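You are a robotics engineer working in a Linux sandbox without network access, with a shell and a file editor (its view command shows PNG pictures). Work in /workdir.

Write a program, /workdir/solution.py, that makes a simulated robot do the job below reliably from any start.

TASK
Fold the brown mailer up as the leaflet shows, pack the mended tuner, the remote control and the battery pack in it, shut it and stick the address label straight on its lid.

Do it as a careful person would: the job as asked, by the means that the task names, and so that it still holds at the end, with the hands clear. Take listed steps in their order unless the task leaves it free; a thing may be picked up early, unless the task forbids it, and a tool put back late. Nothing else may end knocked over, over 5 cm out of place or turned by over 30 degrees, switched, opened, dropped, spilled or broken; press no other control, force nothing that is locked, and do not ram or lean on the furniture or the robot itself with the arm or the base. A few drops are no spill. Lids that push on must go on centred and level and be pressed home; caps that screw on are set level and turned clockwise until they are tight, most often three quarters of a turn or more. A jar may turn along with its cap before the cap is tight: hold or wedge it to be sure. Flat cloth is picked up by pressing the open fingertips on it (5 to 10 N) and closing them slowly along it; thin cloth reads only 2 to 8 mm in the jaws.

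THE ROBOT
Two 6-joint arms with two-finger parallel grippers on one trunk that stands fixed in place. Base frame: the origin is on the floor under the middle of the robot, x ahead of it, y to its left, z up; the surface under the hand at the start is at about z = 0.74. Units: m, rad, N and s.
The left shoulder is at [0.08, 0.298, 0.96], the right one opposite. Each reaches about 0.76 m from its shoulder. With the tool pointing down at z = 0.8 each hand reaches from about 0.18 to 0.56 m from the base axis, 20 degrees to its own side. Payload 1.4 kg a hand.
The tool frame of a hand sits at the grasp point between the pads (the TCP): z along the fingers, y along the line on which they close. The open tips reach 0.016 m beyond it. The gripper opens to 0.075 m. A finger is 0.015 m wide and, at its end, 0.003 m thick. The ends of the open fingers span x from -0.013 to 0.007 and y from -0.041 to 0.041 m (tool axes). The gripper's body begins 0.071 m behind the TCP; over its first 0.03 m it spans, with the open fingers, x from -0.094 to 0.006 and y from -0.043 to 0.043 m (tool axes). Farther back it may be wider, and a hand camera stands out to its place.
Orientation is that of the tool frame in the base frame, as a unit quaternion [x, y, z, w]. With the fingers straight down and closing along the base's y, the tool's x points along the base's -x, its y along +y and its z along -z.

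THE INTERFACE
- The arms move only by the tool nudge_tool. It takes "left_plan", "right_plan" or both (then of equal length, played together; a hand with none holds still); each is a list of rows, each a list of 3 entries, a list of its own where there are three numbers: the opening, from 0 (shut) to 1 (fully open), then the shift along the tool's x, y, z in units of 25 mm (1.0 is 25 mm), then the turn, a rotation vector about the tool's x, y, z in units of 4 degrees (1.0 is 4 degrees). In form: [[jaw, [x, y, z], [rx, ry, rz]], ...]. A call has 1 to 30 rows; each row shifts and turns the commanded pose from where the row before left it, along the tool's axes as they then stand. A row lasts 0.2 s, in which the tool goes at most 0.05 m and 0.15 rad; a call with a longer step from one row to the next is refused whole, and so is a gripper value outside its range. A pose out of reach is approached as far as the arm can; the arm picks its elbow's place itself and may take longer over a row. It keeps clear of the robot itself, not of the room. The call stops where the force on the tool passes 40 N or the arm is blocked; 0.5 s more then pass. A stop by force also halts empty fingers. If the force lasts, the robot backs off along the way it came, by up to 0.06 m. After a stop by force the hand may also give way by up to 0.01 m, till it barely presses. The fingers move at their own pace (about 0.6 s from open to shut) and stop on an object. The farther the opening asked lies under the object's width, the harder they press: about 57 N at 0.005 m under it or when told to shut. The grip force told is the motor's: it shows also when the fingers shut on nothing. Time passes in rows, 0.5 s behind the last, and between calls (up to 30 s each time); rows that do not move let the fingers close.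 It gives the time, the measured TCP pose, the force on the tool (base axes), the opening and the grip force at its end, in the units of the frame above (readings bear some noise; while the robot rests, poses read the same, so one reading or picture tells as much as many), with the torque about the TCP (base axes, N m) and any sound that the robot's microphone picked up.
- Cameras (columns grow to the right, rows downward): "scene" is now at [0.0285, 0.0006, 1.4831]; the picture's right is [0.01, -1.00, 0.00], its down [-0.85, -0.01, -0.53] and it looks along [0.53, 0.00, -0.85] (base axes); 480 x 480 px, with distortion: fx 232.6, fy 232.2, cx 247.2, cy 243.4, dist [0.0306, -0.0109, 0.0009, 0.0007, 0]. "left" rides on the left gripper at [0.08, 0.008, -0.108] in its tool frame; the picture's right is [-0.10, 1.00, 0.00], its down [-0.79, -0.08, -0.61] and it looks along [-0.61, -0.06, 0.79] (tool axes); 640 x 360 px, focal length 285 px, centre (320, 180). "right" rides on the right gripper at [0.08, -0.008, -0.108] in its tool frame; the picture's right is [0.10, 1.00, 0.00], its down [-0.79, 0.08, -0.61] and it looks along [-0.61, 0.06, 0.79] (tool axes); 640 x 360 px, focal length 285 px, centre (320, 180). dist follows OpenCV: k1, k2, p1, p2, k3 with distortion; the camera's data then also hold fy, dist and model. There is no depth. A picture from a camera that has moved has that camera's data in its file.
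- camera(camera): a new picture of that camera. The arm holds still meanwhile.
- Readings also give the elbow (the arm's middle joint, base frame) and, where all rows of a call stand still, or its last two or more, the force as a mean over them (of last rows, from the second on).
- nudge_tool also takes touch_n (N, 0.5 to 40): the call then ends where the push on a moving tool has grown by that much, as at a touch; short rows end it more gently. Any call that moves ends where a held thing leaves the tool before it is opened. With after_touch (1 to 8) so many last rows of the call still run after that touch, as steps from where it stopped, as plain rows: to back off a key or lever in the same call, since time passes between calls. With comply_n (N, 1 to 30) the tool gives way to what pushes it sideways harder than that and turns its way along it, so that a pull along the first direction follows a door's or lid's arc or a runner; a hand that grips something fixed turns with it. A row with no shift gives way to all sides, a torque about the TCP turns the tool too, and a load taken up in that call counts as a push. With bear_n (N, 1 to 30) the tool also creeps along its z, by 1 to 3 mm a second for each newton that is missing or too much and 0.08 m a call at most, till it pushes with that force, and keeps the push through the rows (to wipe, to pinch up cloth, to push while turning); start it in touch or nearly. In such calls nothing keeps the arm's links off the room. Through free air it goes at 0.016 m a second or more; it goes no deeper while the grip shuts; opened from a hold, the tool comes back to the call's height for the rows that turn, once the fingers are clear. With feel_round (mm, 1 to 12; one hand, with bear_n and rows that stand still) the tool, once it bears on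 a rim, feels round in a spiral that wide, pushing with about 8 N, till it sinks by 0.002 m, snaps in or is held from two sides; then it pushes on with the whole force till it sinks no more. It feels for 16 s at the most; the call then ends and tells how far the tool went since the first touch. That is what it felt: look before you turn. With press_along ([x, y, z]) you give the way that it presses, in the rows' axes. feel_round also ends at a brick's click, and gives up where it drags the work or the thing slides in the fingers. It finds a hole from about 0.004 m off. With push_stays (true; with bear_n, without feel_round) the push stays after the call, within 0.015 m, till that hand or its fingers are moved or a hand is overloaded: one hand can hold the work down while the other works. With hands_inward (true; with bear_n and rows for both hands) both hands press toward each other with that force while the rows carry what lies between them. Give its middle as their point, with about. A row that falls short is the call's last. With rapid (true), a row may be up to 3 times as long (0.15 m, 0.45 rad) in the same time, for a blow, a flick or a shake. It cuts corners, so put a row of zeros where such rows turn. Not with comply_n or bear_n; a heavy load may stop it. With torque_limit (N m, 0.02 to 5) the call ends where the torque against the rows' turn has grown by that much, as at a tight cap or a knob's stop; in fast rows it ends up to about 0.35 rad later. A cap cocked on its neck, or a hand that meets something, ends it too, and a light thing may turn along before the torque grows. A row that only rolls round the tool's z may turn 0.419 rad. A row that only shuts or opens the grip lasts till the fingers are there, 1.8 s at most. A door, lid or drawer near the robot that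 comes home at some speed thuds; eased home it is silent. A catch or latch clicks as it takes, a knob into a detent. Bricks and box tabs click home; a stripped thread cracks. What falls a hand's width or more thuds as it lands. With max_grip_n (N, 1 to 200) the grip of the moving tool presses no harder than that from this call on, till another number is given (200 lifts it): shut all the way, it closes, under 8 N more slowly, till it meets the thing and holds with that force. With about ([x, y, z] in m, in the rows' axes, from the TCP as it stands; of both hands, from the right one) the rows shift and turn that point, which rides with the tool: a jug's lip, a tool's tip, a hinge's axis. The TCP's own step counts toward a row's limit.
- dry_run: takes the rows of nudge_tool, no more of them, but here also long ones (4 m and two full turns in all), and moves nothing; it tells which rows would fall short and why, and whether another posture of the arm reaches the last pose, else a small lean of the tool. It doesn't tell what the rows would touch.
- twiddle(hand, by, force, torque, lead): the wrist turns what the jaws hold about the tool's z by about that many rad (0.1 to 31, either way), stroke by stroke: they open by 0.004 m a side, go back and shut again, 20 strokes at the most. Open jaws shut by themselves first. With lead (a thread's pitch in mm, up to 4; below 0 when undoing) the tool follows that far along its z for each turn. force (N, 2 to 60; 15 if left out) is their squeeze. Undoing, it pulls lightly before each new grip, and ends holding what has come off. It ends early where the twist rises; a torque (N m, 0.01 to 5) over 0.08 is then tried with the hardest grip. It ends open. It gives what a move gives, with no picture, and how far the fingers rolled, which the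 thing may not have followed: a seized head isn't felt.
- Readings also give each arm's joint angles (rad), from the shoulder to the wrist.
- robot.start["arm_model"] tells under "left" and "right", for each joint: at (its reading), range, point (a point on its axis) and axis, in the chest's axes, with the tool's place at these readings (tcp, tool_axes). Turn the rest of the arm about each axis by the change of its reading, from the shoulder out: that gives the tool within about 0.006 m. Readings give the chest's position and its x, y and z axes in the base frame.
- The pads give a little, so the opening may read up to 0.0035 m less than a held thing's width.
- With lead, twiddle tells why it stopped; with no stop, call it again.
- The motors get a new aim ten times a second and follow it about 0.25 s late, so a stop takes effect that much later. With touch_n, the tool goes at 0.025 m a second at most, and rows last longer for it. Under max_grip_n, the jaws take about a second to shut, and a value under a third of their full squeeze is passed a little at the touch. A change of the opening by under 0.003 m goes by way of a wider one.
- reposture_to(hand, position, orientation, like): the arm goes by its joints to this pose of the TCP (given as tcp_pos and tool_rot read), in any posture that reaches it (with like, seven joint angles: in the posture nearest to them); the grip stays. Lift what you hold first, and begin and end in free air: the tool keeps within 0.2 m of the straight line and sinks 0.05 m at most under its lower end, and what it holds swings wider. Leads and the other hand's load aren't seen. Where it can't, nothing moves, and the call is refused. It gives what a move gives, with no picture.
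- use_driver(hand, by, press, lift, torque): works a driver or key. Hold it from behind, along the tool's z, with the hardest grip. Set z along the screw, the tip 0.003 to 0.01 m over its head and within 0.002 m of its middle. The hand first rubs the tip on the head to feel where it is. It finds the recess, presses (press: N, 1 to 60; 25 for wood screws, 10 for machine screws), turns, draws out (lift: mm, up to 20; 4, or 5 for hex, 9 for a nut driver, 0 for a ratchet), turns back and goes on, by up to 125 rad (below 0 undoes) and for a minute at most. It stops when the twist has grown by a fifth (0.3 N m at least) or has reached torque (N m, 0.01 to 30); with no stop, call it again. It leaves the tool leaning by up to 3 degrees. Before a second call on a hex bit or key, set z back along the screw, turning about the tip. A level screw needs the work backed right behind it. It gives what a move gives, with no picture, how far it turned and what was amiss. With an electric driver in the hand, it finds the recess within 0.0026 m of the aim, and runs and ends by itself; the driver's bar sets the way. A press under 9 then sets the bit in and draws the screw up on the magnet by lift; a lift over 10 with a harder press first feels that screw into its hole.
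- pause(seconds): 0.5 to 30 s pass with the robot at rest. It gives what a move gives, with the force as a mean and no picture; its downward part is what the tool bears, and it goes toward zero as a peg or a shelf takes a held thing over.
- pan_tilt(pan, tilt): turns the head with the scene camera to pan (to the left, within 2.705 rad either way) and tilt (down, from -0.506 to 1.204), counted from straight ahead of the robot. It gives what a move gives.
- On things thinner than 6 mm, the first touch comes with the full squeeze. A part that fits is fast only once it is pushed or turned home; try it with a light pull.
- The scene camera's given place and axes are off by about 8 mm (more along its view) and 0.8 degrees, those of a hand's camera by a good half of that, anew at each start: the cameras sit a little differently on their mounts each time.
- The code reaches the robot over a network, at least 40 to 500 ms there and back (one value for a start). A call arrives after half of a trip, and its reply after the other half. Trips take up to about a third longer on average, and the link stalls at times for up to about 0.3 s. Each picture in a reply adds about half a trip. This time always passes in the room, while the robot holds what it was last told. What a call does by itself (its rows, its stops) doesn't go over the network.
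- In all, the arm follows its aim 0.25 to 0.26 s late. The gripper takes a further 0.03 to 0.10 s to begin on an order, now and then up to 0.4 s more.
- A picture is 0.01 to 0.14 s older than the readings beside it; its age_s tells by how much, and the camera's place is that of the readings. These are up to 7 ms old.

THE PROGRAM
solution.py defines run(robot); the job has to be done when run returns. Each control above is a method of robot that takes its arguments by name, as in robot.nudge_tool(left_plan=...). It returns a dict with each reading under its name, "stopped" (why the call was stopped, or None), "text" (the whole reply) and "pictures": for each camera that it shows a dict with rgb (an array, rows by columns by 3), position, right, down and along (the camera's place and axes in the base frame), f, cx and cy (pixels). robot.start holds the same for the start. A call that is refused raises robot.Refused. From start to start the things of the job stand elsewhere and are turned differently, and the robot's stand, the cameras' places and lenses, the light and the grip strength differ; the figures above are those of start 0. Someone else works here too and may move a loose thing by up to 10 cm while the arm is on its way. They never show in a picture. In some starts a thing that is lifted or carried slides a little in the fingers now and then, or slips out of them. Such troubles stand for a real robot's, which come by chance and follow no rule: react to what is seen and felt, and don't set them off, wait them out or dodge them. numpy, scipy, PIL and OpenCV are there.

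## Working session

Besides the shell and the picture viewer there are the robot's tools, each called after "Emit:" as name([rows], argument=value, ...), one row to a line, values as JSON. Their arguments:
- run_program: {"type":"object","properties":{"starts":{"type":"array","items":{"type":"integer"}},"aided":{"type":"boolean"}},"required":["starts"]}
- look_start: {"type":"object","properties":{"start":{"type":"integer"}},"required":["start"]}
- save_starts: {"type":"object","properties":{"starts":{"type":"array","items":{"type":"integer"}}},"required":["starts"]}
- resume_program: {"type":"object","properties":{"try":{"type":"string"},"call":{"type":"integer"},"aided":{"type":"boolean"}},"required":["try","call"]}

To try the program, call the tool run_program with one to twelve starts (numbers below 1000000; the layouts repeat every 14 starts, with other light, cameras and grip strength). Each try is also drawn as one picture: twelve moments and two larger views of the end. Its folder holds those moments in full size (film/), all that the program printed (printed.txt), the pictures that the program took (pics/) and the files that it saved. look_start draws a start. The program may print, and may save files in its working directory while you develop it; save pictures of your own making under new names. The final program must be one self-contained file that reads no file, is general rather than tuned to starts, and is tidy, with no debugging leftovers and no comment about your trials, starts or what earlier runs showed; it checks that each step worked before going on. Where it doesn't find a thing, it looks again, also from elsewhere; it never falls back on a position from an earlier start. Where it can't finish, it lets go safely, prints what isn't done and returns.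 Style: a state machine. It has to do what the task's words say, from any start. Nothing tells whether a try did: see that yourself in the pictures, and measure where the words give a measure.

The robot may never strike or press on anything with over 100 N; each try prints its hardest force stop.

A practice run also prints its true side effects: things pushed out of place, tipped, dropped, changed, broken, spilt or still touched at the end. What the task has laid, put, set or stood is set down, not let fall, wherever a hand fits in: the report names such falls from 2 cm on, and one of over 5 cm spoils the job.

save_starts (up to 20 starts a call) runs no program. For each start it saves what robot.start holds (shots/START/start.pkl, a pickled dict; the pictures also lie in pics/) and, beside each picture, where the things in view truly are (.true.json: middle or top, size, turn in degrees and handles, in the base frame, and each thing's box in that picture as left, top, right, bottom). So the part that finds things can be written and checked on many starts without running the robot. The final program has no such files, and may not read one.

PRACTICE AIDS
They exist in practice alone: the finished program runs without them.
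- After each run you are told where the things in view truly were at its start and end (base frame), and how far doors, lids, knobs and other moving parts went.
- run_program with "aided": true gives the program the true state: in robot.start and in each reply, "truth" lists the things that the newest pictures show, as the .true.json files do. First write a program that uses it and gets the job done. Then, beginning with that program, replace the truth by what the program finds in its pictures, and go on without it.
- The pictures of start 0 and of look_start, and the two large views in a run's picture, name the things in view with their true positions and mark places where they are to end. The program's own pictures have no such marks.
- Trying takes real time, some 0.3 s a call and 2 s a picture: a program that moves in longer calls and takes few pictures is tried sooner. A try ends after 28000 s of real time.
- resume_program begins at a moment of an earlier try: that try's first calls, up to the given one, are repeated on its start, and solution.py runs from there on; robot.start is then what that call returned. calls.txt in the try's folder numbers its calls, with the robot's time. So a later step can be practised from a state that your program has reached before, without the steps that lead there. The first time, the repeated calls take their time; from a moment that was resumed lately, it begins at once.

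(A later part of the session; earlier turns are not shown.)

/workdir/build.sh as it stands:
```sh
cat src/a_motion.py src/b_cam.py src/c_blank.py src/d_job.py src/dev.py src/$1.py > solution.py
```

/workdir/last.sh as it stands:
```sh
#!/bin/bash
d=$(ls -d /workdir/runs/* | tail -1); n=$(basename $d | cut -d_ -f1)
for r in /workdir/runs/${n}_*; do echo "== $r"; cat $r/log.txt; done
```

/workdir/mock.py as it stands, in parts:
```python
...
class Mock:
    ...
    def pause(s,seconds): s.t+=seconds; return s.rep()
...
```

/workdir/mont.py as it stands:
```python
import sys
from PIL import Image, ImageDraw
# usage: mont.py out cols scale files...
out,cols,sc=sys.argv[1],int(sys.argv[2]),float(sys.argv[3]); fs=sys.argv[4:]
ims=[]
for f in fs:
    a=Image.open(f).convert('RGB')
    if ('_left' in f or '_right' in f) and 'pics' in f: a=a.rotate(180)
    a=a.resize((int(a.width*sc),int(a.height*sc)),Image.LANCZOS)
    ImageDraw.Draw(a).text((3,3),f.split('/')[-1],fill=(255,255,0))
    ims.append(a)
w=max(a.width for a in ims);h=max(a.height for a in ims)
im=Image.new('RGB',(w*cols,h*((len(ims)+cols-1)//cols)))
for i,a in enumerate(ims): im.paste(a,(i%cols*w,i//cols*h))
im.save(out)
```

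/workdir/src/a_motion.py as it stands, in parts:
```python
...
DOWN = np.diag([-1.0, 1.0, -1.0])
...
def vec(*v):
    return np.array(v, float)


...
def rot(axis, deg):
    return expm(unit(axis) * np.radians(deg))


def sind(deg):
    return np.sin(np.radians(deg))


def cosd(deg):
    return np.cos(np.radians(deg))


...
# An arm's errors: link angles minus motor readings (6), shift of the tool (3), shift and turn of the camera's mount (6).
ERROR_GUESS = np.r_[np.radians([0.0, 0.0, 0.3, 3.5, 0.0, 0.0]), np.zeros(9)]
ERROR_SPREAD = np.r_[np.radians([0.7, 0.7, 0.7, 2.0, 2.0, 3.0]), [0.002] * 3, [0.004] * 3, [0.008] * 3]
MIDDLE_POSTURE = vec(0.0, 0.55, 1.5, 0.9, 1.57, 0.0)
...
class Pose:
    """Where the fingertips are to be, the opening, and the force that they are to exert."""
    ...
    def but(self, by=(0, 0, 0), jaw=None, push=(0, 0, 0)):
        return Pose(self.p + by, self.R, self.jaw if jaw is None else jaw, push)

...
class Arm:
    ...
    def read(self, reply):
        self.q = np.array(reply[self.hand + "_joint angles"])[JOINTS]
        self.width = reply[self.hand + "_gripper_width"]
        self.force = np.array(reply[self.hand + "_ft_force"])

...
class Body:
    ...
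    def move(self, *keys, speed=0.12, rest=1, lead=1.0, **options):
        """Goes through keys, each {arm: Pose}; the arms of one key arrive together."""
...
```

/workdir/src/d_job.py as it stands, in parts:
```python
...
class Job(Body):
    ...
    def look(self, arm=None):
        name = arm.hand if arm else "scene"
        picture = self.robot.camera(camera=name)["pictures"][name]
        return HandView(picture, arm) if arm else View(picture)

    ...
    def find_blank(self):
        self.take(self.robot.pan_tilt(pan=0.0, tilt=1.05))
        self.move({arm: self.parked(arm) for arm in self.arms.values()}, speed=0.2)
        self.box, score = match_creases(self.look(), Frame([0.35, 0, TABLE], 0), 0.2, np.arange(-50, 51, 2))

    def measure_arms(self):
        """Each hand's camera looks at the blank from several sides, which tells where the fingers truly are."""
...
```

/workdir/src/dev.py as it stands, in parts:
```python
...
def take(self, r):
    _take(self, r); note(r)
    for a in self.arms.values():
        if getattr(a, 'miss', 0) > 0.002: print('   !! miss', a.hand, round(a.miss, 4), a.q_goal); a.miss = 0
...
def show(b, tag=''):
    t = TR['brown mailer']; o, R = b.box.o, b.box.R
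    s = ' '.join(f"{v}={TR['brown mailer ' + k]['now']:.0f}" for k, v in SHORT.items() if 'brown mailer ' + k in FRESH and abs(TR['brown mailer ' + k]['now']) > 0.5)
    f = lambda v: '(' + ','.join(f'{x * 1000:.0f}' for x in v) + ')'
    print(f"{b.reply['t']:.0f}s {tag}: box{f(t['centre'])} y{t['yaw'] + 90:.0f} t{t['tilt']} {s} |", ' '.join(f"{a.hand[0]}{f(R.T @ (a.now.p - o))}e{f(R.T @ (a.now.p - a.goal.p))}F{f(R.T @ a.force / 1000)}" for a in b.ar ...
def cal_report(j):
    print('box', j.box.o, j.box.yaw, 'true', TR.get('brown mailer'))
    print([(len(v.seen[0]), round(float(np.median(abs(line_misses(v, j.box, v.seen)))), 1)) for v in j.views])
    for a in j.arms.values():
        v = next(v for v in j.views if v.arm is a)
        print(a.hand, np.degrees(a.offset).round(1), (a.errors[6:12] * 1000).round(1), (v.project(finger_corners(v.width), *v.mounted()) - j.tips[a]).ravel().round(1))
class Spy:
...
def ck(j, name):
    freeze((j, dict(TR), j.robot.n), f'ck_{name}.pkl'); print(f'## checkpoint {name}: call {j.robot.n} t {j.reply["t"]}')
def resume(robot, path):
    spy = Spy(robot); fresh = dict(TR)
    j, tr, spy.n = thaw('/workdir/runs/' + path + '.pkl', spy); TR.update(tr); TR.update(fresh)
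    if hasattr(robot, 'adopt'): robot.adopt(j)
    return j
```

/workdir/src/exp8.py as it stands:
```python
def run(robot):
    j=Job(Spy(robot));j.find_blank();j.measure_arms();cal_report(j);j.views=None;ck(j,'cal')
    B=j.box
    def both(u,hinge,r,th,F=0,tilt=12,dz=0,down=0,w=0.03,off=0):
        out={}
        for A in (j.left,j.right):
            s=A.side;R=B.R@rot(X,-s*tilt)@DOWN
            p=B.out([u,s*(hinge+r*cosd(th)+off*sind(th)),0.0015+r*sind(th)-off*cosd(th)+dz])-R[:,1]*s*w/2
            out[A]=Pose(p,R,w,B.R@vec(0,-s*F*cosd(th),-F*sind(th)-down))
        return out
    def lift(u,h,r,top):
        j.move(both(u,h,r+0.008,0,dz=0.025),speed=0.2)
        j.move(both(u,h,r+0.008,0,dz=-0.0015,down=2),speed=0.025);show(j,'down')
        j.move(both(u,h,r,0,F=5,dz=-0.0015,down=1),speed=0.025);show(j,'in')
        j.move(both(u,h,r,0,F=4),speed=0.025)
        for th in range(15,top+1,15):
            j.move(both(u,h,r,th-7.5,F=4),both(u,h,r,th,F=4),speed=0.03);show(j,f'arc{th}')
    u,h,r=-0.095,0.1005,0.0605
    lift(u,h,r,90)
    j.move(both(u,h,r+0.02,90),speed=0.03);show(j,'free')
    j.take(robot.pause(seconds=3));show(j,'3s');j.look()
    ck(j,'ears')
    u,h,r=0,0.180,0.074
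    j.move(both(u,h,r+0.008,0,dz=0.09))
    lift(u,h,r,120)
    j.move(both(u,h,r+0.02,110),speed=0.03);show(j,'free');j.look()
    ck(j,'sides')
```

```bash
cd /workdir && bash last.sh
```

```text
== /workdir/runs/013_start12
box [ 0.3606 -0.0054  0.74  ] -3.439240304636128 true {'name': 'brown mailer', 'centre': [0.362, -0.005, 0.741], 'size': [0.206, 0.128, 0.003], 'yaw': -93.0, 'tilt': 0, 'foot_top_z': [0.74, 0.743]}
[(37, 0.7), (45, 0.6), (35, 0.7), (41, 1.9), (36, 0.9), (39, 3.4), (36, 0.4), (38, 0.6), (35, 0.5), (29, 1.4), (33, 0.8), (35, 1.4)]
left [-0.3 -0.   0.5 -2.6 -1.4 -3.2] [ 1.   1.7  1.3  1.4 -0.6  4.7] [-1.2  1.6 -0.4  1.8]
right [ 1.  -0.5  0.4  1.5  4.   0.1] [-1.  -1.7 -0.3 -0.2  0.2  2.6] [-1.2 -0.7  1.  -0.3]
## checkpoint cal: call 29 t 56.4
   !! right hand out of reach, approached as far as the arm can: row 6 (row 6: the arm would meet the robot's body; short by 0.005 m and 0.0 rad)
62s down: box(362,-5,741) y-3 t0  | l(-97,157,3)e(-2,3,-0)F(0,1,11) r(-98,-155,5)e(-3,-0,2)F(-0,1,2)
63s in: box(366,-19,741) y-1 t0  | l(-87,127,5)e(8,-19,2)F(-3,3,2) r(-79,-127,11)e(16,19,8)F(-1,-2,2)
66s arc15: box(366,-20,742) y-1 t0  | l(-88,128,24)e(7,-16,4)F(-1,-0,-2) r(-83,-128,30)e(12,17,9)F(-0,-2,-3)
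67s arc30: box(366,-20,742) y-1 t0  | l(-88,124,37)e(7,-14,2)F(0,1,-2) r(-85,-123,43)e(10,16,8)F(1,0,-3)
69s arc45: box(366,-20,742) y-1 t0  | l(-89,119,48)e(6,-10,0)F(0,2,-2) r(-87,-118,53)e(8,10,5)F(1,-1,-3)
71s arc60: box(366,-20,742) y-1 t0  | l(-92,111,55)e(3,-5,-2)F(1,1,-2) r(-89,-112,60)e(6,4,3)F(0,-1,-2)
72s arc75: box(366,-20,742) y-1 t0  | l(-96,102,56)e(-1,1,-7)F(-3,2,0) r(-93,-104,61)e(2,-3,-2)F(-3,-2,0)
74s arc90: box(366,-20,742) y-1 t0  | l(-96,93,57)e(-1,8,-8)F(-3,2,1) r(-96,-95,62)e(-1,-9,-3)F(-2,-2,1)
76s free: box(366,-20,742) y-1 t0  | l(-95,88,85)e(0,2,0)F(0,1,-2) r(-93,-86,89)e(2,-1,4)F(0,-1,-2)
79s 3s: box(366,-20,742) y-1 t0  | l(-94,87,86)e(1,2,1)F(0,1,-2) r(-92,-85,90)e(3,0,5)F(0,-0,-3)
## checkpoint ears: call 41 t 79.3
85s down: box(366,-20,742) y-1 t0  | l(-1,249,3)e(-1,2,-1)F(0,1,8) r(-0,-249,5)e(-0,-2,2)F(0,-1,6)
87s in: box(368,-25,741) y-1 t0  | l(2,221,4)e(2,-18,1)F(-4,1,2) r(-2,-219,9)e(-2,20,6)F(-0,-1,2)
89s arc15: box(368,-26,742) y-1 t0  | l(-1,221,25)e(-1,-16,1)F(-1,1,-3) r(2,-222,32)e(2,15,8)F(-1,-1,-2)
91s arc30: box(368,-26,742) y-1 t0  | l(-0,216,42)e(-0,-13,-0)F(-1,1,-3) r(2,-218,46)e(2,12,4)F(-0,-1,-3)
93s arc45: box(368,-26,742) y-1 t0  | l(1,207,54)e(1,-11,-3)F(0,1,-2) r(2,-209,59)e(2,9,2)F(-1,-1,-3)
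94s arc60: box(368,-26,742) y-1 t0  | l(0,196,64)e(0,-6,-5)F(-2,1,-2) r(1,-198,70)e(1,4,1)F(-0,-1,-2)
96s arc75: box(368,-26,742) y-1 t0  | l(-2,184,69)e(-2,-1,-7)F(0,1,-2) r(0,-185,74)e(0,-1,-2)F(0,-0,-2)
98s arc90: box(368,-26,742) y-1 t0  | l(-2,170,68)e(-2,5,-11)F(-4,2,-0) r(-1,-172,75)e(-1,-7,-4)F(-3,-2,-1)
99s arc105: box(368,-26,742) y-1 t0  | l(-0,153,65)e(-0,7,-11)F(-3,2,0) r(1,-155,72)e(1,-9,-4)F(-3,-2,0)
101s arc120: box(368,-26,742) y-1 t0  | l(-1,142,59)e(-1,14,-10)F(-3,2,1) r(-1,-143,64)e(-1,-14,-5)F(-3,-2,2)
103s free: box(368,-26,742) y-1 t0  | l(0,133,95)e(0,0,2)F(-1,-1,-2) r(-0,-133,97)e(-0,0,4)F(0,1,-2)
## checkpoint sides: call 56 t 102.7
```

```bash
cd /workdir && python3 - <<'E'
s=open('src/a_motion.py').read()
s=s.replace("[0.0, 0.0, 0.3, 3.5, 0.0, 0.0]","[0.0, 0.0, 0.4, 0.0, 0.0, 0.0]").replace("[0.7, 0.7, 0.7, 2.0, 2.0, 3.0]","[0.5, 0.5, 0.5, 3.0, 3.0, 3.0]")
open('src/a_motion.py','w').write(s)
s=open('src/exp8.py').read()
s=s.replace("tilt=12,dz=0,down=0,w=0.03","tilt=8,dz=0,down=0,w=0.075")
s=s.replace("""r+0.008,0,dz=-0.0015,down=2),speed=0.025);show(j,'down')
        j.move(both(u,h,r,0,F=5,dz=-0.0015,down=1),speed=0.025);show(j,'in')
        j.move(both(u,h,r,0,F=4),speed=0.025)""","""r+0.006,0,dz=-0.0015),both(u,h,r+0.006,0,dz=-0.0015,down=8),speed=0.025);show(j,'down')
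        j.move(both(u,h,r,0,F=5,dz=-0.0015,down=8),speed=0.025);show(j,'in')
        j.move(*[both(u,h,r,0,F=5,dz=-0.0015,down=d) for d in range(7,-1,-1)],speed=0.025);show(j,'light')""").replace("r+0.008,0,dz=0.025","r+0.006,0,dz=0.025").replace("-0.095,0.1005","-0.085,0.1005")
open('src/exp8.py','w').write(s)
E
rm v/a.png; python3 t_cal.py runs/012_start{4,1,10} runs/013_start12 && python3 mont.py v/a.png 2 1 /tmp/o03.png /tmp/o05.png
```

```text
runs/012_start4 [-0.6 -0.4 -1. ] 0.8264832439330405 5.000429153442383
[(36, 1.2), (36, 1.1), (35, 6.4), (26, 1.1), (37, 1.6), (38, 2.5), (34, 0.6), (28, 0.7), (30, 0.5), (38, 0.9), (32, 1.5), (29, 1.2)]
left [ 1.   0.4 -0.7  3.1  2.2  4.3] [-0.9  1.8 -1.2  2.3  3.2  2.1] [-0.1 -0.1  0.4  0.1]
right [ 0.4 -0.5  0.7  4.4 -0.4 -3.4] [ 0.9 -1.8 -3.1 -7.3 -1.9 -0.1] [-0.4  0.   0.3  0. ]
runs/012_start1 [-0.1 -0.6 -1. ] -0.23420753418537288 5.1713926792144775
[(38, 0.8), (34, 0.5), (35, 0.7), (45, 0.8), (34, 1.9), (28, 0.6), (28, 0.6), (33, 0.4), (35, 0.6), (27, 0.7), (36, 0.5), (35, 0.6)]
left [ 0.1 -0.3  0.6  4.1  0.6  1. ] [-0.5  0.9 -3.8 -1.9  4.1  2.5] [-0.3  0.2  0.4  0. ]
right [-0.2  0.1  0.5  4.9 -1.4  0.1] [ 0.5 -0.9 -0.4 -1.7 -0.2  2.2] [-0.6  0.1  0.6  0.2]
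runs/012_start10 [-2.3 -1.2 -1. ] 0.15458276732570653 4.781879663467407
[(33, 0.4), (36, 0.8), (34, 0.6), (30, 1.1), (32, 1.5), (36, 0.4), (42, 0.8), (39, 0.5), (37, 0.3), (45, 0.7), (13, 1.5), (15, 4.5)]
left [ 0.4  0.2  0.7  0.5  1.2 -2.3] [ 0.1  1.3 -2.4 -0.8 -0.4 -3.9] [-0.7  0.4  0.4  0.1]
right [ 0.5 -0.   0.8  1.7 -0.1 -0.8] [-0.1 -1.3 -2.6  2.3  0.8  1.2] [-0.3  0.1  0.2 -0. ]
runs/013_start12 [-2.4 -0.4 -1. ] -0.6116086168351131 5.299158573150635
[(37, 0.5), (45, 0.6), (34, 0.6), (42, 1.8), (36, 1.4), (34, 2.5), (37, 0.4), (39, 0.6), (35, 0.5), (29, 1.7), (34, 1.0), (35, 1.3)]
left [-0.1  0.1  0.5 -2.6 -1.6 -3.4] [ 1.7  1.6  0.4  1.  -2.2  3.7] [-0.7 -0.   0.4  0.1]
right [ 0.9 -0.2  0.5  1.2  4.   0.4] [-1.7 -1.6  0.3  0.1 -0.7  3.4] [-0.7  0.2  0.7  0.1]
```

View /workdir/v/a.png

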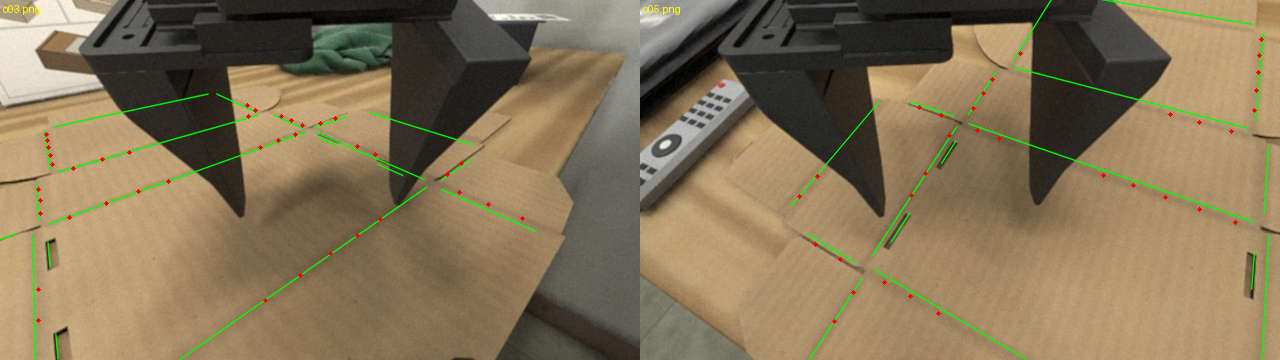

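```bash
cd /workdir && bash build.sh exp8 && python3 mock.py 12
```

```text
time 58 calls 26
```

Emit:
run_program(starts=[12], aided=true)

```text
start 12: the program ran to its end; ended at 108 s after 57 calls; force stops 0; side effects: none; picture: runs/014_start12/film.png
truly, at the start (base frame, m): brown mailer middle [0.362, -0.005, 0.741], turned -93.0 degrees; mended tuner middle [0.496, 0.295, 0.749], turned -1.0 degrees; brown mailer inside top [0.366, -0.006, 0.743], turned -93.0 degrees; remote control middle [0.332, 0.303, 0.748], turned -89.0 degrees; battery pack middle [0.663, 0.245, 0.748], turned -66.0 degrees; address label middle [0.358, -0.433, 0.815], turned -68.0 degrees; brown mailer left inner wall middle [0.374, 0.213, 0.741], turned to 0.0 degrees (shut 90.0, open 0.0); brown mailer left wall top middle [0.372, 0.174, 0.741], turned to 0.0 degrees (shut 90.0, open 0.0); brown mailer right outer wall middle [0.354, -0.145, 0.741], turned to 0.0 degrees (shut 90.0, open 0.0); brown mailer right front ear middle [0.256, -0.129, 0.741], turned to -0.0 degrees (shut 90.0, open 0.0); brown mailer left outer wall middle [0.37, 0.134, 0.741], turned to 0.0 degrees (shut 90.0, open 0.0); brown mailer right wall top middle [0.352, -0.185, 0.741], turned to 0.0 degrees (shut 90.0, open 0.0); brown mailer front wall middle [0.262, 0.0, 0.741], turned to 0.0 degrees (shut 90.0, open 0.0); brown mailer left front ear middle [0.27, 0.129, 0.741], turned to -0.0 degrees (shut 90.0, open 0.0); brown mailer right inner wall middle [0.35, -0.224, 0.741], turned to 0.0 degrees (shut 90.0, open 0.0); brown mailer right back ear middle [0.454, -0.14, 0.741], turned to 0.0 degrees (shut 90.0, open 0.0)
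truly, at the end (base frame, m): brown mailer middle [0.364, -0.004, 0.742], turned -93.0 degrees; mended tuner middle [0.496, 0.295, 0.749], turned -1.0 degrees; brown mailer inside top [0.368, -0.004, 0.743], turned -93.0 degrees; remote control middle [0.332, 0.303, 0.748], turned -89.0 degrees; battery pack middle [0.663, 0.245, 0.748], turned -66.0 degrees; address label middle [0.358, -0.433, 0.815], turned -68.0 degrees; brown mailer right outer wall middle [0.357, -0.144, 0.742], turned to 0.1 degrees (shut 90.0, open 0.0); brown mailer left outer wall middle [0.371, 0.136, 0.742], turned to 0.1 degrees (shut 90.0, open 0.0); brown mailer right wall top middle [0.355, -0.183, 0.742], turned to -0.1 degrees (shut 90.0, open 0.0); brown mailer left wall top middle [0.373, 0.176, 0.742], turned to -0.1 degrees (shut 90.0, open 0.0); brown mailer right front ear middle [0.259, -0.128, 0.742], turned to 0.3 degrees (shut 90.0, open 0.0); brown mailer left front ear middle [0.272, 0.13, 0.742], turned to 0.2 degrees (shut 90.0, open 0.0); brown mailer left back ear middle [0.47, 0.12, 0.742], turned to 0.3 degrees (shut 90.0, open 0.0); brown mailer right inner wall middle [0.354, -0.223, 0.742], turned to -0.0 degrees (shut 90.0, open 0.0); brown mailer left inner wall middle [0.375, 0.215, 0.742], turned to 0.0 degrees (shut 90.0, open 0.0); brown mailer right back ear middle [0.457, -0.137, 0.742], turned to 0.1 degrees (shut 90.0, open 0.0)
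truly, parts that move: brown mailer left inner wall turns from 90 (shut) to 0 (open) degrees: 0 at the start, 0 to 7.4 on the way, 0 at the end; brown mailer left wall top turns from 90 (shut) to 0 (open) degrees: 0 at the start, -0.1 to 7.8 on the way, -0.1 at the end; brown mailer right outer wall turns from 90 (shut) to 0 (open) degrees: 0 at the start, 0 to 6.4 on the way, 0.1 at the end; brown mailer right front ear turns from 90 (shut) to 0 (open) degrees: -0 at the start, -0 to 5.4 on the way, 0.3 at the end; brown mailer left outer wall turns from 90 (shut) to 0 (open) degrees: 0 at the start, 0 to 6.8 on the way, 0.1 at the end; brown mailer right wall top turns from 90 (shut) to 0 (open) degrees: 0 at the start, -0.1 to 7.7 on the way, -0.1 at the end; brown mailer front wall turns from 90 (shut) to 0 (open) degrees: 0 at the start, 0 to 0 on the way, 0 at the end; brown mailer left front ear turns from 90 (shut) to 0 (open) degrees: -0 at the start, -0 to 6.6 on the way, 0.2 at the end
```

```bash
cd /workdir && bash last.sh
```

```text
== /workdir/runs/014_start12
box [ 0.3598 -0.0052  0.74  ] -3.5364353847031644 true {'name': 'brown mailer', 'centre': [0.362, -0.005, 0.741], 'size': [0.206, 0.128, 0.003], 'yaw': -93.0, 'tilt': 0, 'foot_top_z': [0.74, 0.743]}
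[(38, 0.8), (42, 0.6), (36, 0.7), (41, 2.4), (36, 1.4), (40, 2.7), (41, 0.5), (36, 0.6), (36, 0.5), (28, 1.6), (34, 1.6), (35, 1.3)]
left [-0.1  0.1  0.6 -2.9 -1.4 -3.2] [ 1.5  1.4  0.9  1.1 -1.   3.6] [-1.4  1.4  0.2  1.5]
right [ 0.9 -0.2  0.5  1.2  3.9  0.2] [-1.5 -1.3  0.3  0.1 -0.2  3.7] [-1.5  1.3 -0.1  1.2]
## checkpoint cal: call 29 t 56.9
63s down: box(362,-5,741) y-3 t0  | l(-86,132,5)e(-1,2,-0)F(-1,1,14) r(-87,-133,5)e(-2,-3,-0)F(1,-0,13)
64s in: box(362,-5,741) y-3 t0  | l(-86,129,4)e(-1,6,-1)F(-1,7,11) r(-86,-131,5)e(-1,-7,-0)F(-2,-7,11)
67s light: box(364,-14,742) y-2 t0  | l(-85,112,7)e(0,-12,2)F(2,1,-2) r(-86,-130,5)e(-1,-6,0)F(3,-7,10)
68s arc15: box(366,-5,747) y-2 t2 lfe=7 rfe=5 | l(-82,120,22)e(3,-2,-1)F(-0,4,-2) r(-86,-122,21)e(-1,0,-1)F(-0,-4,-4)
70s arc30: box(365,-4,742) y-3 t0  | l(-77,104,38)e(8,-12,1)F(0,2,-2) r(-75,-104,39)e(10,12,2)F(1,0,-4)
72s arc45: box(365,-4,742) y-3 t0  | l(-78,96,50)e(7,-10,0)F(1,0,-2) r(-77,-96,50)e(8,10,1)F(0,-1,-2)
73s arc60: box(365,-4,742) y-3 t0  | l(-83,88,57)e(2,-6,-3)F(-0,1,-2) r(-79,-87,58)e(6,6,-1)F(0,0,-3)
75s arc75: box(365,-4,742) y-3 t0  | l(-86,79,58)e(-1,0,-7)F(-3,3,0) r(-84,-80,60)e(1,-1,-5)F(-2,-3,1)
76s arc90: box(365,-4,742) y-3 t0  | l(-87,70,59)e(-2,7,-8)F(-4,3,1) r(-86,-72,60)e(-1,-9,-8)F(-3,-3,0)
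78s free: box(365,-4,742) y-3 t0  | l(-85,66,87)e(-0,2,-1)F(1,1,-2) r(-84,-64,88)e(1,-0,1)F(1,0,-3)
82s 3s: box(365,-4,742) y-3 t0  | l(-84,65,88)e(1,2,1)F(1,-0,-3) r(-84,-64,88)e(1,-0,1)F(1,0,-3)
## checkpoint ears: call 41 t 81.7
89s down: box(365,-4,742) y-3 t0  | l(-0,223,4)e(-0,0,-1)F(0,1,12) r(-2,-224,5)e(-2,-1,-1)F(-0,2,12)
90s in: box(365,-4,742) y-3 t0  | l(0,219,4)e(0,2,-1)F(-2,6,4) r(-2,-221,5)e(-2,-5,-1)F(-4,-7,10)
92s light: box(366,-10,742) y-2 t0  | l(-0,212,6)e(-0,-5,1)F(2,5,-2) r(-0,-220,6)e(-0,-3,1)F(-1,-7,-1)
94s arc15: box(365,-7,741) y-2 t0 lo=4 lt=4 li=3 ro=4 rt=3 ri=3 | l(-2,213,25)e(-2,-1,-1)F(-1,4,-3) r(-2,-216,25)e(-2,-2,-1)F(-1,-5,-2)
96s arc30: box(364,-6,741) y-3 t0 lo=7 lt=8 li=7 ro=6 rt=8 ri=7 | l(-0,210,41)e(-0,3,-2)F(0,4,-2) r(-4,-211,42)e(-4,-4,-2)F(0,-5,-2)
97s arc45: box(364,-4,742) y-3 t0  | l(-1,183,56)e(-1,-12,-3)F(0,1,-3) r(0,-183,58)e(0,12,-1)F(1,-0,-3)
99s arc60: box(364,-4,742) y-3 t0  | l(0,172,67)e(0,-8,-4)F(-0,1,-2) r(-0,-175,66)e(-0,4,-5)F(-0,-1,-2)
101s arc75: box(364,-4,742) y-3 t0  | l(-2,160,71)e(-2,-2,-7)F(1,1,-1) r(-1,-163,73)e(-1,-1,-5)F(-3,-2,0)
102s arc90: box(364,-4,742) y-3 t0  | l(-3,148,71)e(-3,5,-10)F(-5,3,-0) r(-2,-150,74)e(-2,-7,-7)F(-3,-2,-0)
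104s arc105: box(364,-4,742) y-3 t0  | l(-3,130,68)e(-3,6,-10)F(-5,3,0) r(-1,-135,70)e(-1,-11,-8)F(-3,-2,0)
106s arc120: box(364,-4,742) y-3 t0  | l(-5,117,60)e(-5,11,-11)F(-3,2,0) r(-4,-122,62)e(-4,-17,-9)F(-3,-2,2)
108s free: box(364,-4,742) y-3 t0  | l(-1,111,95)e(-1,0,-1)F(-1,-1,-2) r(-1,-112,96)e(-1,-1,1)F(0,0,-2)
## checkpoint sides: call 56 t 107.6
```

```bash
cd /workdir && python3 - <<'E'
s=open('src/exp8.py').read()
s=s.replace("j=Job(Spy(robot));j.find_blank();j.measure_arms();cal_report(j);j.views=None;ck(j,'cal')","j=resume(robot,'014_start12/ck_cal')")
s=s.replace("F=5","F=10").replace("F=4","F=10").replace("range(7,-1,-1)","range(6,-1,-2)").replace("speed=0.03);show(j,f'arc","speed=0.045);show(j,f'arc")
s=s.replace("th-7.5,F=10),both(u,h,r,th,F=10)","th-7.5,F=min(10,16-th/7.5) if th<90 else 4),both(u,h,r,th,F=min(10,16-th/7.5) if th<90 else 4)")
open('src/exp8.py','w').write(s)
E
bash build.sh exp8 && python3 mock.py 12
```

```text
time 52 calls 25
```

Emit:
resume_program(try="014_start12", call=29, aided=true)

```text
start 12: the program crashed; ended at 57 s after 0 calls; force stops 0; side effects: none; picture: runs/015_start12/film.png
truly, at the start (base frame, m): brown mailer middle [0.362, -0.005, 0.741], turned -93.0 degrees; mended tuner middle [0.496, 0.295, 0.749], turned -1.0 degrees; brown mailer inside top [0.366, -0.006, 0.743], turned -93.0 degrees; remote control middle [0.332, 0.303, 0.748], turned -89.0 degrees; battery pack middle [0.663, 0.245, 0.748], turned -66.0 degrees; address label middle [0.358, -0.433, 0.815], turned -68.0 degrees; brown mailer left inner wall middle [0.374, 0.213, 0.741], turned to 0.0 degrees (shut 90.0, open 0.0); brown mailer left wall top middle [0.372, 0.174, 0.741], turned to 0.0 degrees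 (shut 90.0, open 0.0); brown mailer right outer wall middle [0.354, -0.145, 0.741], turned to 0.0 degrees (shut 90.0, open 0.0); brown mailer right front ear middle [0.256, -0.129, 0.741], turned to -0.0 degrees (shut 90.0, open 0.0); brown mailer left outer wall middle [0.37, 0.134, 0.741], turned to 0.0 degrees (shut 90.0, open 0.0); brown mailer right wall top middle [0.352, -0.185, 0.741], turned to 0.0 degrees (shut 90.0, open 0.0); brown mailer front wall middle [0.262, 0.0, 0.741], turned to 0.0 degrees (shut 90.0, open 0.0); brown mailer left front ear middle [0.27, 0.129, 0.741], turned to -0.0 degrees (shut 90.0, open 0.0); brown mailer right inner wall middle [0.35, -0.224, 0.741], turned to 0.0 degrees (shut 90.0, open 0.0); brown mailer right back ear middle [0.454, -0.14, 0.741], turned to 0.0 degrees (shut 90.0, open 0.0)
truly, at the end (base frame, m): brown mailer middle [0.362, -0.005, 0.741], turned -93.0 degrees; mended tuner middle [0.496, 0.295, 0.749], turned -1.0 degrees; brown mailer inside top [0.366, -0.006, 0.743], turned -93.0 degrees; remote control middle [0.332, 0.303, 0.748], turned -89.0 degrees; battery pack middle [0.663, 0.245, 0.748], turned -66.0 degrees; address label middle [0.358, -0.433, 0.815], turned -68.0 degrees; label feeder middle [0.388, -0.421, 0.777], turned -68.0 degrees; folded grey t-shirt middle [0.458, 0.511, 0.769], turned -89.0 degrees; folded grey t-shirt middle [0.475, 0.516, 0.749], turned -91.0 degrees; brown mailer right inner wall middle [0.35, -0.224, 0.741], turned to 0.0 degrees (shut 90.0, open 0.0); brown mailer left inner wall middle [0.374, 0.213, 0.741], turned to 0.0 degrees (shut 90.0, open 0.0); brown mailer right wall top middle [0.352, -0.185, 0.741], turned to 0.0 degrees (shut 90.0, open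 0.0); brown mailer left wall top middle [0.372, 0.174, 0.741], turned to 0.0 degrees (shut 90.0, open 0.0); brown mailer right outer wall middle [0.354, -0.145, 0.741], turned to 0.0 degrees (shut 90.0, open 0.0); brown mailer left front ear middle [0.27, 0.129, 0.741], turned to -0.0 degrees (shut 90.0, open 0.0); brown mailer right front ear middle [0.256, -0.129, 0.741], turned to -0.0 degrees (shut 90.0, open 0.0)
truly, parts that move: brown mailer left inner wall turns from 90 (shut) to 0 (open) degrees: 0 at the start, 0 to 0 on the way, 0 at the end; brown mailer left wall top turns from 90 (shut) to 0 (open) degrees: 0 at the start, 0 to 0 on the way, 0 at the end; brown mailer right outer wall turns from 90 (shut) to 0 (open) degrees: 0 at the start, 0 to 0 on the way, 0 at the end; brown mailer right front ear turns from 90 (shut) to 0 (open) degrees: -0 at the start, -0 to -0 on the way, -0 at the end; brown mailer left outer wall turns from 90 (shut) to 0 (open) degrees: 0 at the start, 0 to 0 on the way, 0 at the end; brown mailer right wall top turns from 90 (shut) to 0 (open) degrees: 0 at the start, 0 to 0 on the way, 0 at the end; brown mailer front wall turns from 90 (shut) to 0 (open) degrees: 0 at the start, 0 to 0 on the way, 0 at the end; brown mailer left front ear turns from 90 (shut) to 0 (open) degrees: -0 at the start, -0 to -0 on the way, -0 at the end
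Traceback (most recent call last):
  File "solution.py", line 605, in run
    j=resume(robot,'014_start12/ck_cal')
  File "solution.py", line 602, in resume
    if hasattr(robot, 'adopt'): robot.adopt(j)
                                ~~~~~~~~~~~^^^
TypeError: Robot.__getattr__.<locals>.call() takes 0 positional arguments but 1 was given
```

```bash
cd /workdir && bash last.sh
```

```text
== /workdir/runs/015_start12
```

```bash
cd /workdir && sed -i "s/if hasattr(robot, 'adopt'):/if hasattr(type(robot), 'adopt'):/" src/dev.py && bash build.sh exp8
```

```text
(no output)
```

Emit:
resume_program(try="014_start12", call=29, aided=true)

```text
start 12: the program ran to its end; ended at 105 s after 28 calls; force stops 0; side effects: none; picture: runs/016_start12/film.png
truly, at the start (base frame, m): brown mailer middle [0.362, -0.005, 0.741], turned -93.0 degrees; mended tuner middle [0.496, 0.295, 0.749], turned -1.0 degrees; brown mailer inside top [0.366, -0.006, 0.743], turned -93.0 degrees; remote control middle [0.332, 0.303, 0.748], turned -89.0 degrees; battery pack middle [0.663, 0.245, 0.748], turned -66.0 degrees; address label middle [0.358, -0.433, 0.815], turned -68.0 degrees; brown mailer left inner wall middle [0.374, 0.213, 0.741], turned to 0.0 degrees (shut 90.0, open 0.0); brown mailer left wall top middle [0.372, 0.174, 0.741], turned to 0.0 degrees (shut 90.0, open 0.0); brown mailer right outer wall middle [0.354, -0.145, 0.741], turned to 0.0 degrees (shut 90.0, open 0.0); brown mailer right front ear middle [0.256, -0.129, 0.741], turned to -0.0 degrees (shut 90.0, open 0.0); brown mailer left outer wall middle [0.37, 0.134, 0.741], turned to 0.0 degrees (shut 90.0, open 0.0); brown mailer right wall top middle [0.352, -0.185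, 0.741], turned to 0.0 degrees (shut 90.0, open 0.0); brown mailer front wall middle [0.262, 0.0, 0.741], turned to 0.0 degrees (shut 90.0, open 0.0); brown mailer left front ear middle [0.27, 0.129, 0.741], turned to -0.0 degrees (shut 90.0, open 0.0); brown mailer right inner wall middle [0.35, -0.224, 0.741], turned to 0.0 degrees (shut 90.0, open 0.0); brown mailer right back ear middle [0.454, -0.14, 0.741], turned to 0.0 degrees (shut 90.0, open 0.0)
truly, at the end (base frame, m): brown mailer middle [0.366, -0.002, 0.742], turned -94.0 degrees; mended tuner middle [0.496, 0.295, 0.749], turned -1.0 degrees; brown mailer inside top [0.37, -0.003, 0.743], turned -94.0 degrees; remote control middle [0.332, 0.303, 0.748], turned -89.0 degrees; battery pack middle [0.663, 0.245, 0.748], turned -66.0 degrees; address label middle [0.358, -0.433, 0.815], turned -68.0 degrees; brown mailer right outer wall middle [0.357, -0.142, 0.742], turned to 0.1 degrees (shut 90.0, open 0.0); brown mailer left outer wall middle [0.375, 0.137, 0.742], turned to 0.3 degrees (shut 90.0, open 0.0); brown mailer right wall top middle [0.354, -0.182, 0.742], turned to -1.3 degrees (shut 90.0, open 0.0); brown mailer left wall top middle [0.377, 0.177, 0.742], turned to -1.6 degrees (shut 90.0, open 0.0); brown mailer right front ear middle [0.259, -0.124, 0.747], turned to 10.9 degrees (shut 90.0, open 0.0); brown mailer left front ear middle [0.275, 0.132, 0.747], turned to 11.2 degrees (shut 90.0, open 0.0); brown mailer right inner wall middle [0.352, -0.221, 0.742], turned to 1.8 degrees (shut 90.0, open 0.0); brown mailer right back ear middle [0.457, -0.137, 0.742], turned to 0.0 degrees (shut 90.0, open 0.0); brown mailer left back ear middle [0.473, 0.12, 0.742], turned to 0.0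 degrees (shut 90.0, open 0.0); brown mailer left inner wall middle [0.38, 0.216, 0.742], turned to 1.4 degrees (shut 90.0, open 0.0)
truly, parts that move: brown mailer left inner wall turns from 90 (shut) to 0 (open) degrees: 0 at the start, 0 to 14 on the way, 1.4 at the end; brown mailer left wall top turns from 90 (shut) to 0 (open) degrees: 0 at the start, -1.6 to 13.7 on the way, -1.6 at the end; brown mailer right outer wall turns from 90 (shut) to 0 (open) degrees: 0 at the start, 0 to 0.1 on the way, 0.1 at the end; brown mailer right front ear turns from 90 (shut) to 0 (open) degrees: -0 at the start, -0 to 28.8 on the way, 10.9 at the end; brown mailer left outer wall turns from 90 (shut) to 0 (open) degrees: 0 at the start, 0 to 0.3 on the way, 0.3 at the end; brown mailer right wall top turns from 90 (shut) to 0 (open) degrees: 0 at the start, -1.3 to 13.7 on the way, -1.3 at the end; brown mailer front wall turns from 90 (shut) to 0 (open) degrees: 0 at the start, 0 to 0 on the way, 0 at the end; brown mailer left front ear turns from 90 (shut) to 0 (open) degrees: -0 at the start, -0 to 28.6 on the way, 11.2 at the end
```

```bash
cd /workdir && bash last.sh
```

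```text
== /workdir/runs/016_start12
62s down: box(362,-5,741) y-3 t0  | l(-86,132,5)e(-1,2,-0)F(1,1,13) r(-87,-133,5)e(-2,-3,-0)F(-0,-1,14)
64s in: box(362,-5,741) y-3 t0  | l(-86,123,5)e(-1,-1,0)F(-3,9,11) r(-86,-122,6)e(-1,1,1)F(-2,-9,10)
66s light: box(363,-7,742) y-3 t0  | l(-86,117,6)e(-1,-7,1)F(4,5,-1) r(-87,-121,7)e(-2,3,2)F(3,-8,8)
67s arc15: box(365,-6,742) y-3 t0 lfe=15 rfe=13 | l(-83,116,22)e(2,-5,-0)F(-1,8,-2) r(-84,-118,22)e(1,4,-1)F(-0,-9,-2)
69s arc30: box(365,-6,742) y-3 t0 lfe=29 rfe=29 | l(-83,111,35)e(2,-4,-2)F(-0,8,1) r(-84,-113,36)e(1,3,-1)F(-0,-8,-1)
70s arc45: box(365,-7,741) y-3 t0 lfe=11 rfe=11 | l(-77,81,48)e(8,-25,-1)F(1,-0,-2) r(-73,-85,50)e(12,21,0)F(1,-1,-2)
71s arc60: box(365,-7,741) y-3 t0 lfe=11 rfe=11 | l(-80,79,54)e(5,-14,-5)F(-0,1,-1) r(-78,-82,56)e(7,12,-3)F(-1,-1,-2)
72s arc75: box(365,-7,741) y-3 t0 lfe=11 rfe=11 | l(-86,79,55)e(-1,-0,-10)F(-2,3,-1) r(-84,-80,58)e(1,-1,-7)F(-3,-3,2)
74s arc90: box(365,-7,741) y-3 t0 lfe=11 rfe=11 | l(-87,69,60)e(-2,6,-7)F(-2,3,0) r(-88,-69,61)e(-3,-5,-6)F(-2,-3,-0)
75s free: box(365,-7,741) y-3 t0 lfe=11 rfe=11 | l(-85,65,88)e(-0,2,0)F(0,1,-2) r(-84,-64,87)e(1,-0,0)F(-0,-1,-3)
79s 3s: box(365,-7,741) y-3 t0 lfe=11 rfe=11 | l(-85,65,88)e(-0,1,1)F(1,-0,-2) r(-84,-64,88)e(1,-0,0)F(1,-1,-1)
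## checkpoint ears: call 41 t 78.9
86s down: box(365,-7,741) y-3 t0 lfe=11 rfe=11 | l(-1,224,4)e(-1,1,-1)F(2,0,14) r(-2,-224,5)e(-2,-2,-0)F(0,1,11)
87s in: box(366,-6,741) y-3 t0 lfe=11 rfe=11 | l(0,215,5)e(0,-2,-0)F(-4,9,10) r(-1,-215,6)e(-1,2,0)F(-5,-8,12)
89s light: box(366,-6,742) y-3 t0 lfe=11 rfe=11 | l(-1,214,5)e(-1,-3,-0)F(3,10,-1) r(-2,-213,7)e(-2,4,2)F(4,-5,0)
91s arc15: box(365,-6,741) y-3 t0 lfe=11 rfe=11 lt=7 li=7 rt=7 ri=7 | l(-1,211,24)e(-1,-3,-2)F(1,10,-1) r(-2,-213,24)e(-2,1,-2)F(-1,-9,-2)
92s arc30: box(365,-6,741) y-3 t0 lfe=11 rfe=11 lt=14 li=14 rt=14 ri=14 | l(-1,206,39)e(-1,-1,-4)F(0,9,-0) r(-2,-207,41)e(-2,-0,-3)F(0,-7,-1)
94s arc45: box(366,-2,742) y-4 t0 lfe=11 rfe=11 lt=-2 li=1 rt=-1 ri=2 | l(-2,170,52)e(-2,-26,-7)F(-0,-0,-1) r(-1,-175,54)e(-1,20,-5)F(1,-1,-2)
96s arc60: box(366,-2,742) y-4 t0 lfe=11 rfe=11 lt=-2 li=1 rt=-1 ri=2 | l(-1,165,60)e(-1,-15,-11)F(0,1,-2) r(-1,-169,63)e(-1,11,-8)F(-0,-1,-2)
97s arc75: box(366,-2,742) y-4 t0 lfe=11 rfe=11 lt=-2 li=1 rt=-1 ri=2 | l(-3,159,68)e(-3,-3,-10)F(-1,0,-2) r(-2,-162,70)e(-2,-0,-8)F(-4,-2,0)
99s arc90: box(366,-2,742) y-4 t0 lfe=11 rfe=11 lt=-2 li=1 rt=-1 ri=2 | l(-4,148,71)e(-4,5,-10)F(-5,1,-0) r(-3,-149,74)e(-3,-6,-7)F(-4,-2,0)
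101s arc105: box(366,-2,742) y-4 t0 lfe=11 rfe=11 lt=-2 li=1 rt=-1 ri=2 | l(-4,131,68)e(-4,7,-11)F(-4,3,-0) r(-2,-135,71)e(-2,-11,-8)F(-3,-3,0)
103s arc120: box(366,-2,742) y-4 t0 lfe=11 rfe=11 lt=-2 li=1 rt=-1 ri=2 | l(-7,118,59)e(-7,12,-12)F(-3,2,1) r(-4,-122,63)e(-4,-16,-8)F(-3,-2,1)
104s free: box(366,-2,742) y-4 t0 lfe=11 rfe=11 lt=-2 li=1 rt=-1 ri=2 | l(-2,111,94)e(-2,0,-1)F(0,-1,-2) r(-2,-111,95)e(-2,-0,0)F(-1,1,-2)
## checkpoint sides: call 56 t 104.4
```

```bash
cd /workdir && cat > src/exp8.py <<'E'
def run(robot):
    j=resume(robot,'014_start12/ck_cal')
    B=j.box
    def both(u,hinge,r,th,F=0,tilt=8,dz=0,down=0,w=0.075,off=0):
        out={}
        for A in (j.left,j.right):
            s=A.side;R=B.R@rot(X,-s*tilt)@DOWN
            p=B.out([u,s*(hinge+r*cosd(th)+off*sind(th)),0.0015+r*sind(th)-off*cosd(th)+dz])-R[:,1]*s*w/2
            out[A]=Pose(p,R,w,B.R@vec(0,-s*F*cosd(th),-F*sind(th)-down))
        return out
    def lift(u,h,r,top):
        j.move(both(u,h,r+0.006,0,dz=0.025),speed=0.2)
        j.move(both(u,h,r+0.006,0,dz=-0.0015),both(u,h,r+0.006,0,dz=-0.0015,down=8),both(u,h,r,0,F=10,dz=-0.0015,down=8),both(u,h,r,0,F=10,dz=-0.0015,down=3),speed=0.025);show(j,'in')
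        j.move(both(u,h,r,0,F=10),*[both(u,h,r,th,F=10) for th in range(8,top+1,8)],both(u,h,r,top,F=0),speed=0.06);show(j,'arc')
    u,h,r=-0.085,0.1005,0.0605
    lift(u,h,r,64)
    j.move(both(u,h,r+0.015,60),both(u,h,r+0.015,30),both(u,h,r+0.015,6),speed=0.1);show(j,'free')
    last=8
    for th in (90,108,130,150):
        j.move(*[both(u,h,0.045,a,off=0.0015) for a in np.linspace(last,th,8)],speed=0.08);show(j,f'push{th}')
        last=th-50
        j.move(*[both(u,h,0.045,a,off=0.0015) for a in np.linspace(th,last,4)],speed=0.08);show(j,f'back')
    j.take(robot.pause(seconds=10));j.robot.n+=1;show(j,'10s');j.look()
    u,h,r=0,0.180,0.074
    j.move({A:A.goal.but(by=0.05*Z) for A in (j.left,j.right)},both(u,h,r+0.008,0,dz=0.09))
    lift(u,h,r,80)
    j.move(both(u,h,r+0.015,80),speed=0.03);show(j,'free');j.look()
    ck(j,'sides')
E
bash build.sh exp8 && python3 mock.py 12
```

```text
time 57 calls 17
```

Emit:
resume_program(try="014_start12", call=29, aided=true)

```text
start 12: the program ran to its end; ended at 101 s after 20 calls; force stops 0; side effects: none; picture: runs/017_start12/film.png
truly, at the start (base frame, m): brown mailer middle [0.362, -0.005, 0.741], turned -93.0 degrees; mended tuner middle [0.496, 0.295, 0.749], turned -1.0 degrees; brown mailer inside top [0.366, -0.006, 0.743], turned -93.0 degrees; remote control middle [0.332, 0.303, 0.748], turned -89.0 degrees; battery pack middle [0.663, 0.245, 0.748], turned -66.0 degrees; address label middle [0.358, -0.433, 0.815], turned -68.0 degrees; brown mailer left inner wall middle [0.374, 0.213, 0.741], turned to 0.0 degrees (shut 90.0, open 0.0); brown mailer left wall top middle [0.372, 0.174, 0.741], turned to 0.0 degrees (shut 90.0, open 0.0); brown mailer right outer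 wall middle [0.354, -0.145, 0.741], turned to 0.0 degrees (shut 90.0, open 0.0); brown mailer right front ear middle [0.256, -0.129, 0.741], turned to -0.0 degrees (shut 90.0, open 0.0); brown mailer left outer wall middle [0.37, 0.134, 0.741], turned to 0.0 degrees (shut 90.0, open 0.0); brown mailer right wall top middle [0.352, -0.185, 0.741], turned to 0.0 degrees (shut 90.0, open 0.0); brown mailer front wall middle [0.262, 0.0, 0.741], turned to 0.0 degrees (shut 90.0, open 0.0); brown mailer left front ear middle [0.27, 0.129, 0.741], turned to -0.0 degrees (shut 90.0, open 0.0); brown mailer right inner wall middle [0.35, -0.224, 0.741], turned to 0.0 degrees (shut 90.0, open 0.0); brown mailer right back ear middle [0.454, -0.14, 0.741], turned to 0.0 degrees (shut 90.0, open 0.0)
truly, at the end (base frame, m): brown mailer middle [0.371, -0.015, 0.742], turned -94.0 degrees; mended tuner middle [0.496, 0.295, 0.749], turned -1.0 degrees; brown mailer inside top [0.375, -0.015, 0.743], turned -94.0 degrees; remote control middle [0.332, 0.303, 0.748], turned -89.0 degrees; battery pack middle [0.663, 0.245, 0.748], turned -66.0 degrees; address label middle [0.358, -0.433, 0.815], turned -68.0 degrees; brown mailer right outer wall middle [0.361, -0.154, 0.742], turned to 0.0 degrees (shut 90.0, open 0.0); brown mailer left wall top middle [0.385, 0.165, 0.742], turned to 0.0 degrees (shut 90.0, open 0.0); brown mailer right wall top middle [0.358, -0.194, 0.742], turned to -0.0 degrees (shut 90.0, open 0.0); brown mailer left outer wall middle [0.382, 0.125, 0.742], turned to -0.0 degrees (shut 90.0, open 0.0); brown mailer left inner wall middle [0.387, 0.204, 0.742], turned to -0.0 degrees (shut 90.0, open 0.0); brown mailer right inner wall middle [0.355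, -0.233, 0.742], turned to 0.0 degrees (shut 90.0, open 0.0); brown mailer right front ear middle [0.264, -0.12, 0.767], turned to 63.2 degrees (shut 90.0, open 0.0); brown mailer left front ear middle [0.281, 0.112, 0.762], turned to 45.8 degrees (shut 90.0, open 0.0); brown mailer right back ear middle [0.461, -0.151, 0.742], turned to 0.0 degrees (shut 90.0, open 0.0); brown mailer left back ear middle [0.48, 0.106, 0.742], turned to 0.3 degrees (shut 90.0, open 0.0)
truly, parts that move: brown mailer left inner wall turns from 90 (shut) to 0 (open) degrees: 0 at the start, 0 to 0 on the way, -0 at the end; brown mailer left wall top turns from 90 (shut) to 0 (open) degrees: 0 at the start, 0 to 0 on the way, 0 at the end; brown mailer right outer wall turns from 90 (shut) to 0 (open) degrees: 0 at the start, 0 to 0 on the way, 0 at the end; brown mailer right front ear turns from 90 (shut) to 0 (open) degrees: -0 at the start, -0 to 107.4 on the way, 63.2 at the end; brown mailer left outer wall turns from 90 (shut) to 0 (open) degrees: 0 at the start, 0 to 0.3 on the way, -0 at the end; brown mailer right wall top turns from 90 (shut) to 0 (open) degrees: 0 at the start, 0 to 0 on the way, -0 at the end; brown mailer front wall turns from 90 (shut) to 0 (open) degrees: 0 at the start, 0 to 0.1 on the way, 0.1 at the end; brown mailer left front ear turns from 90 (shut) to 0 (open) degrees: -0 at the start, -0 to 84.4 on the way, 45.8 at the end
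```

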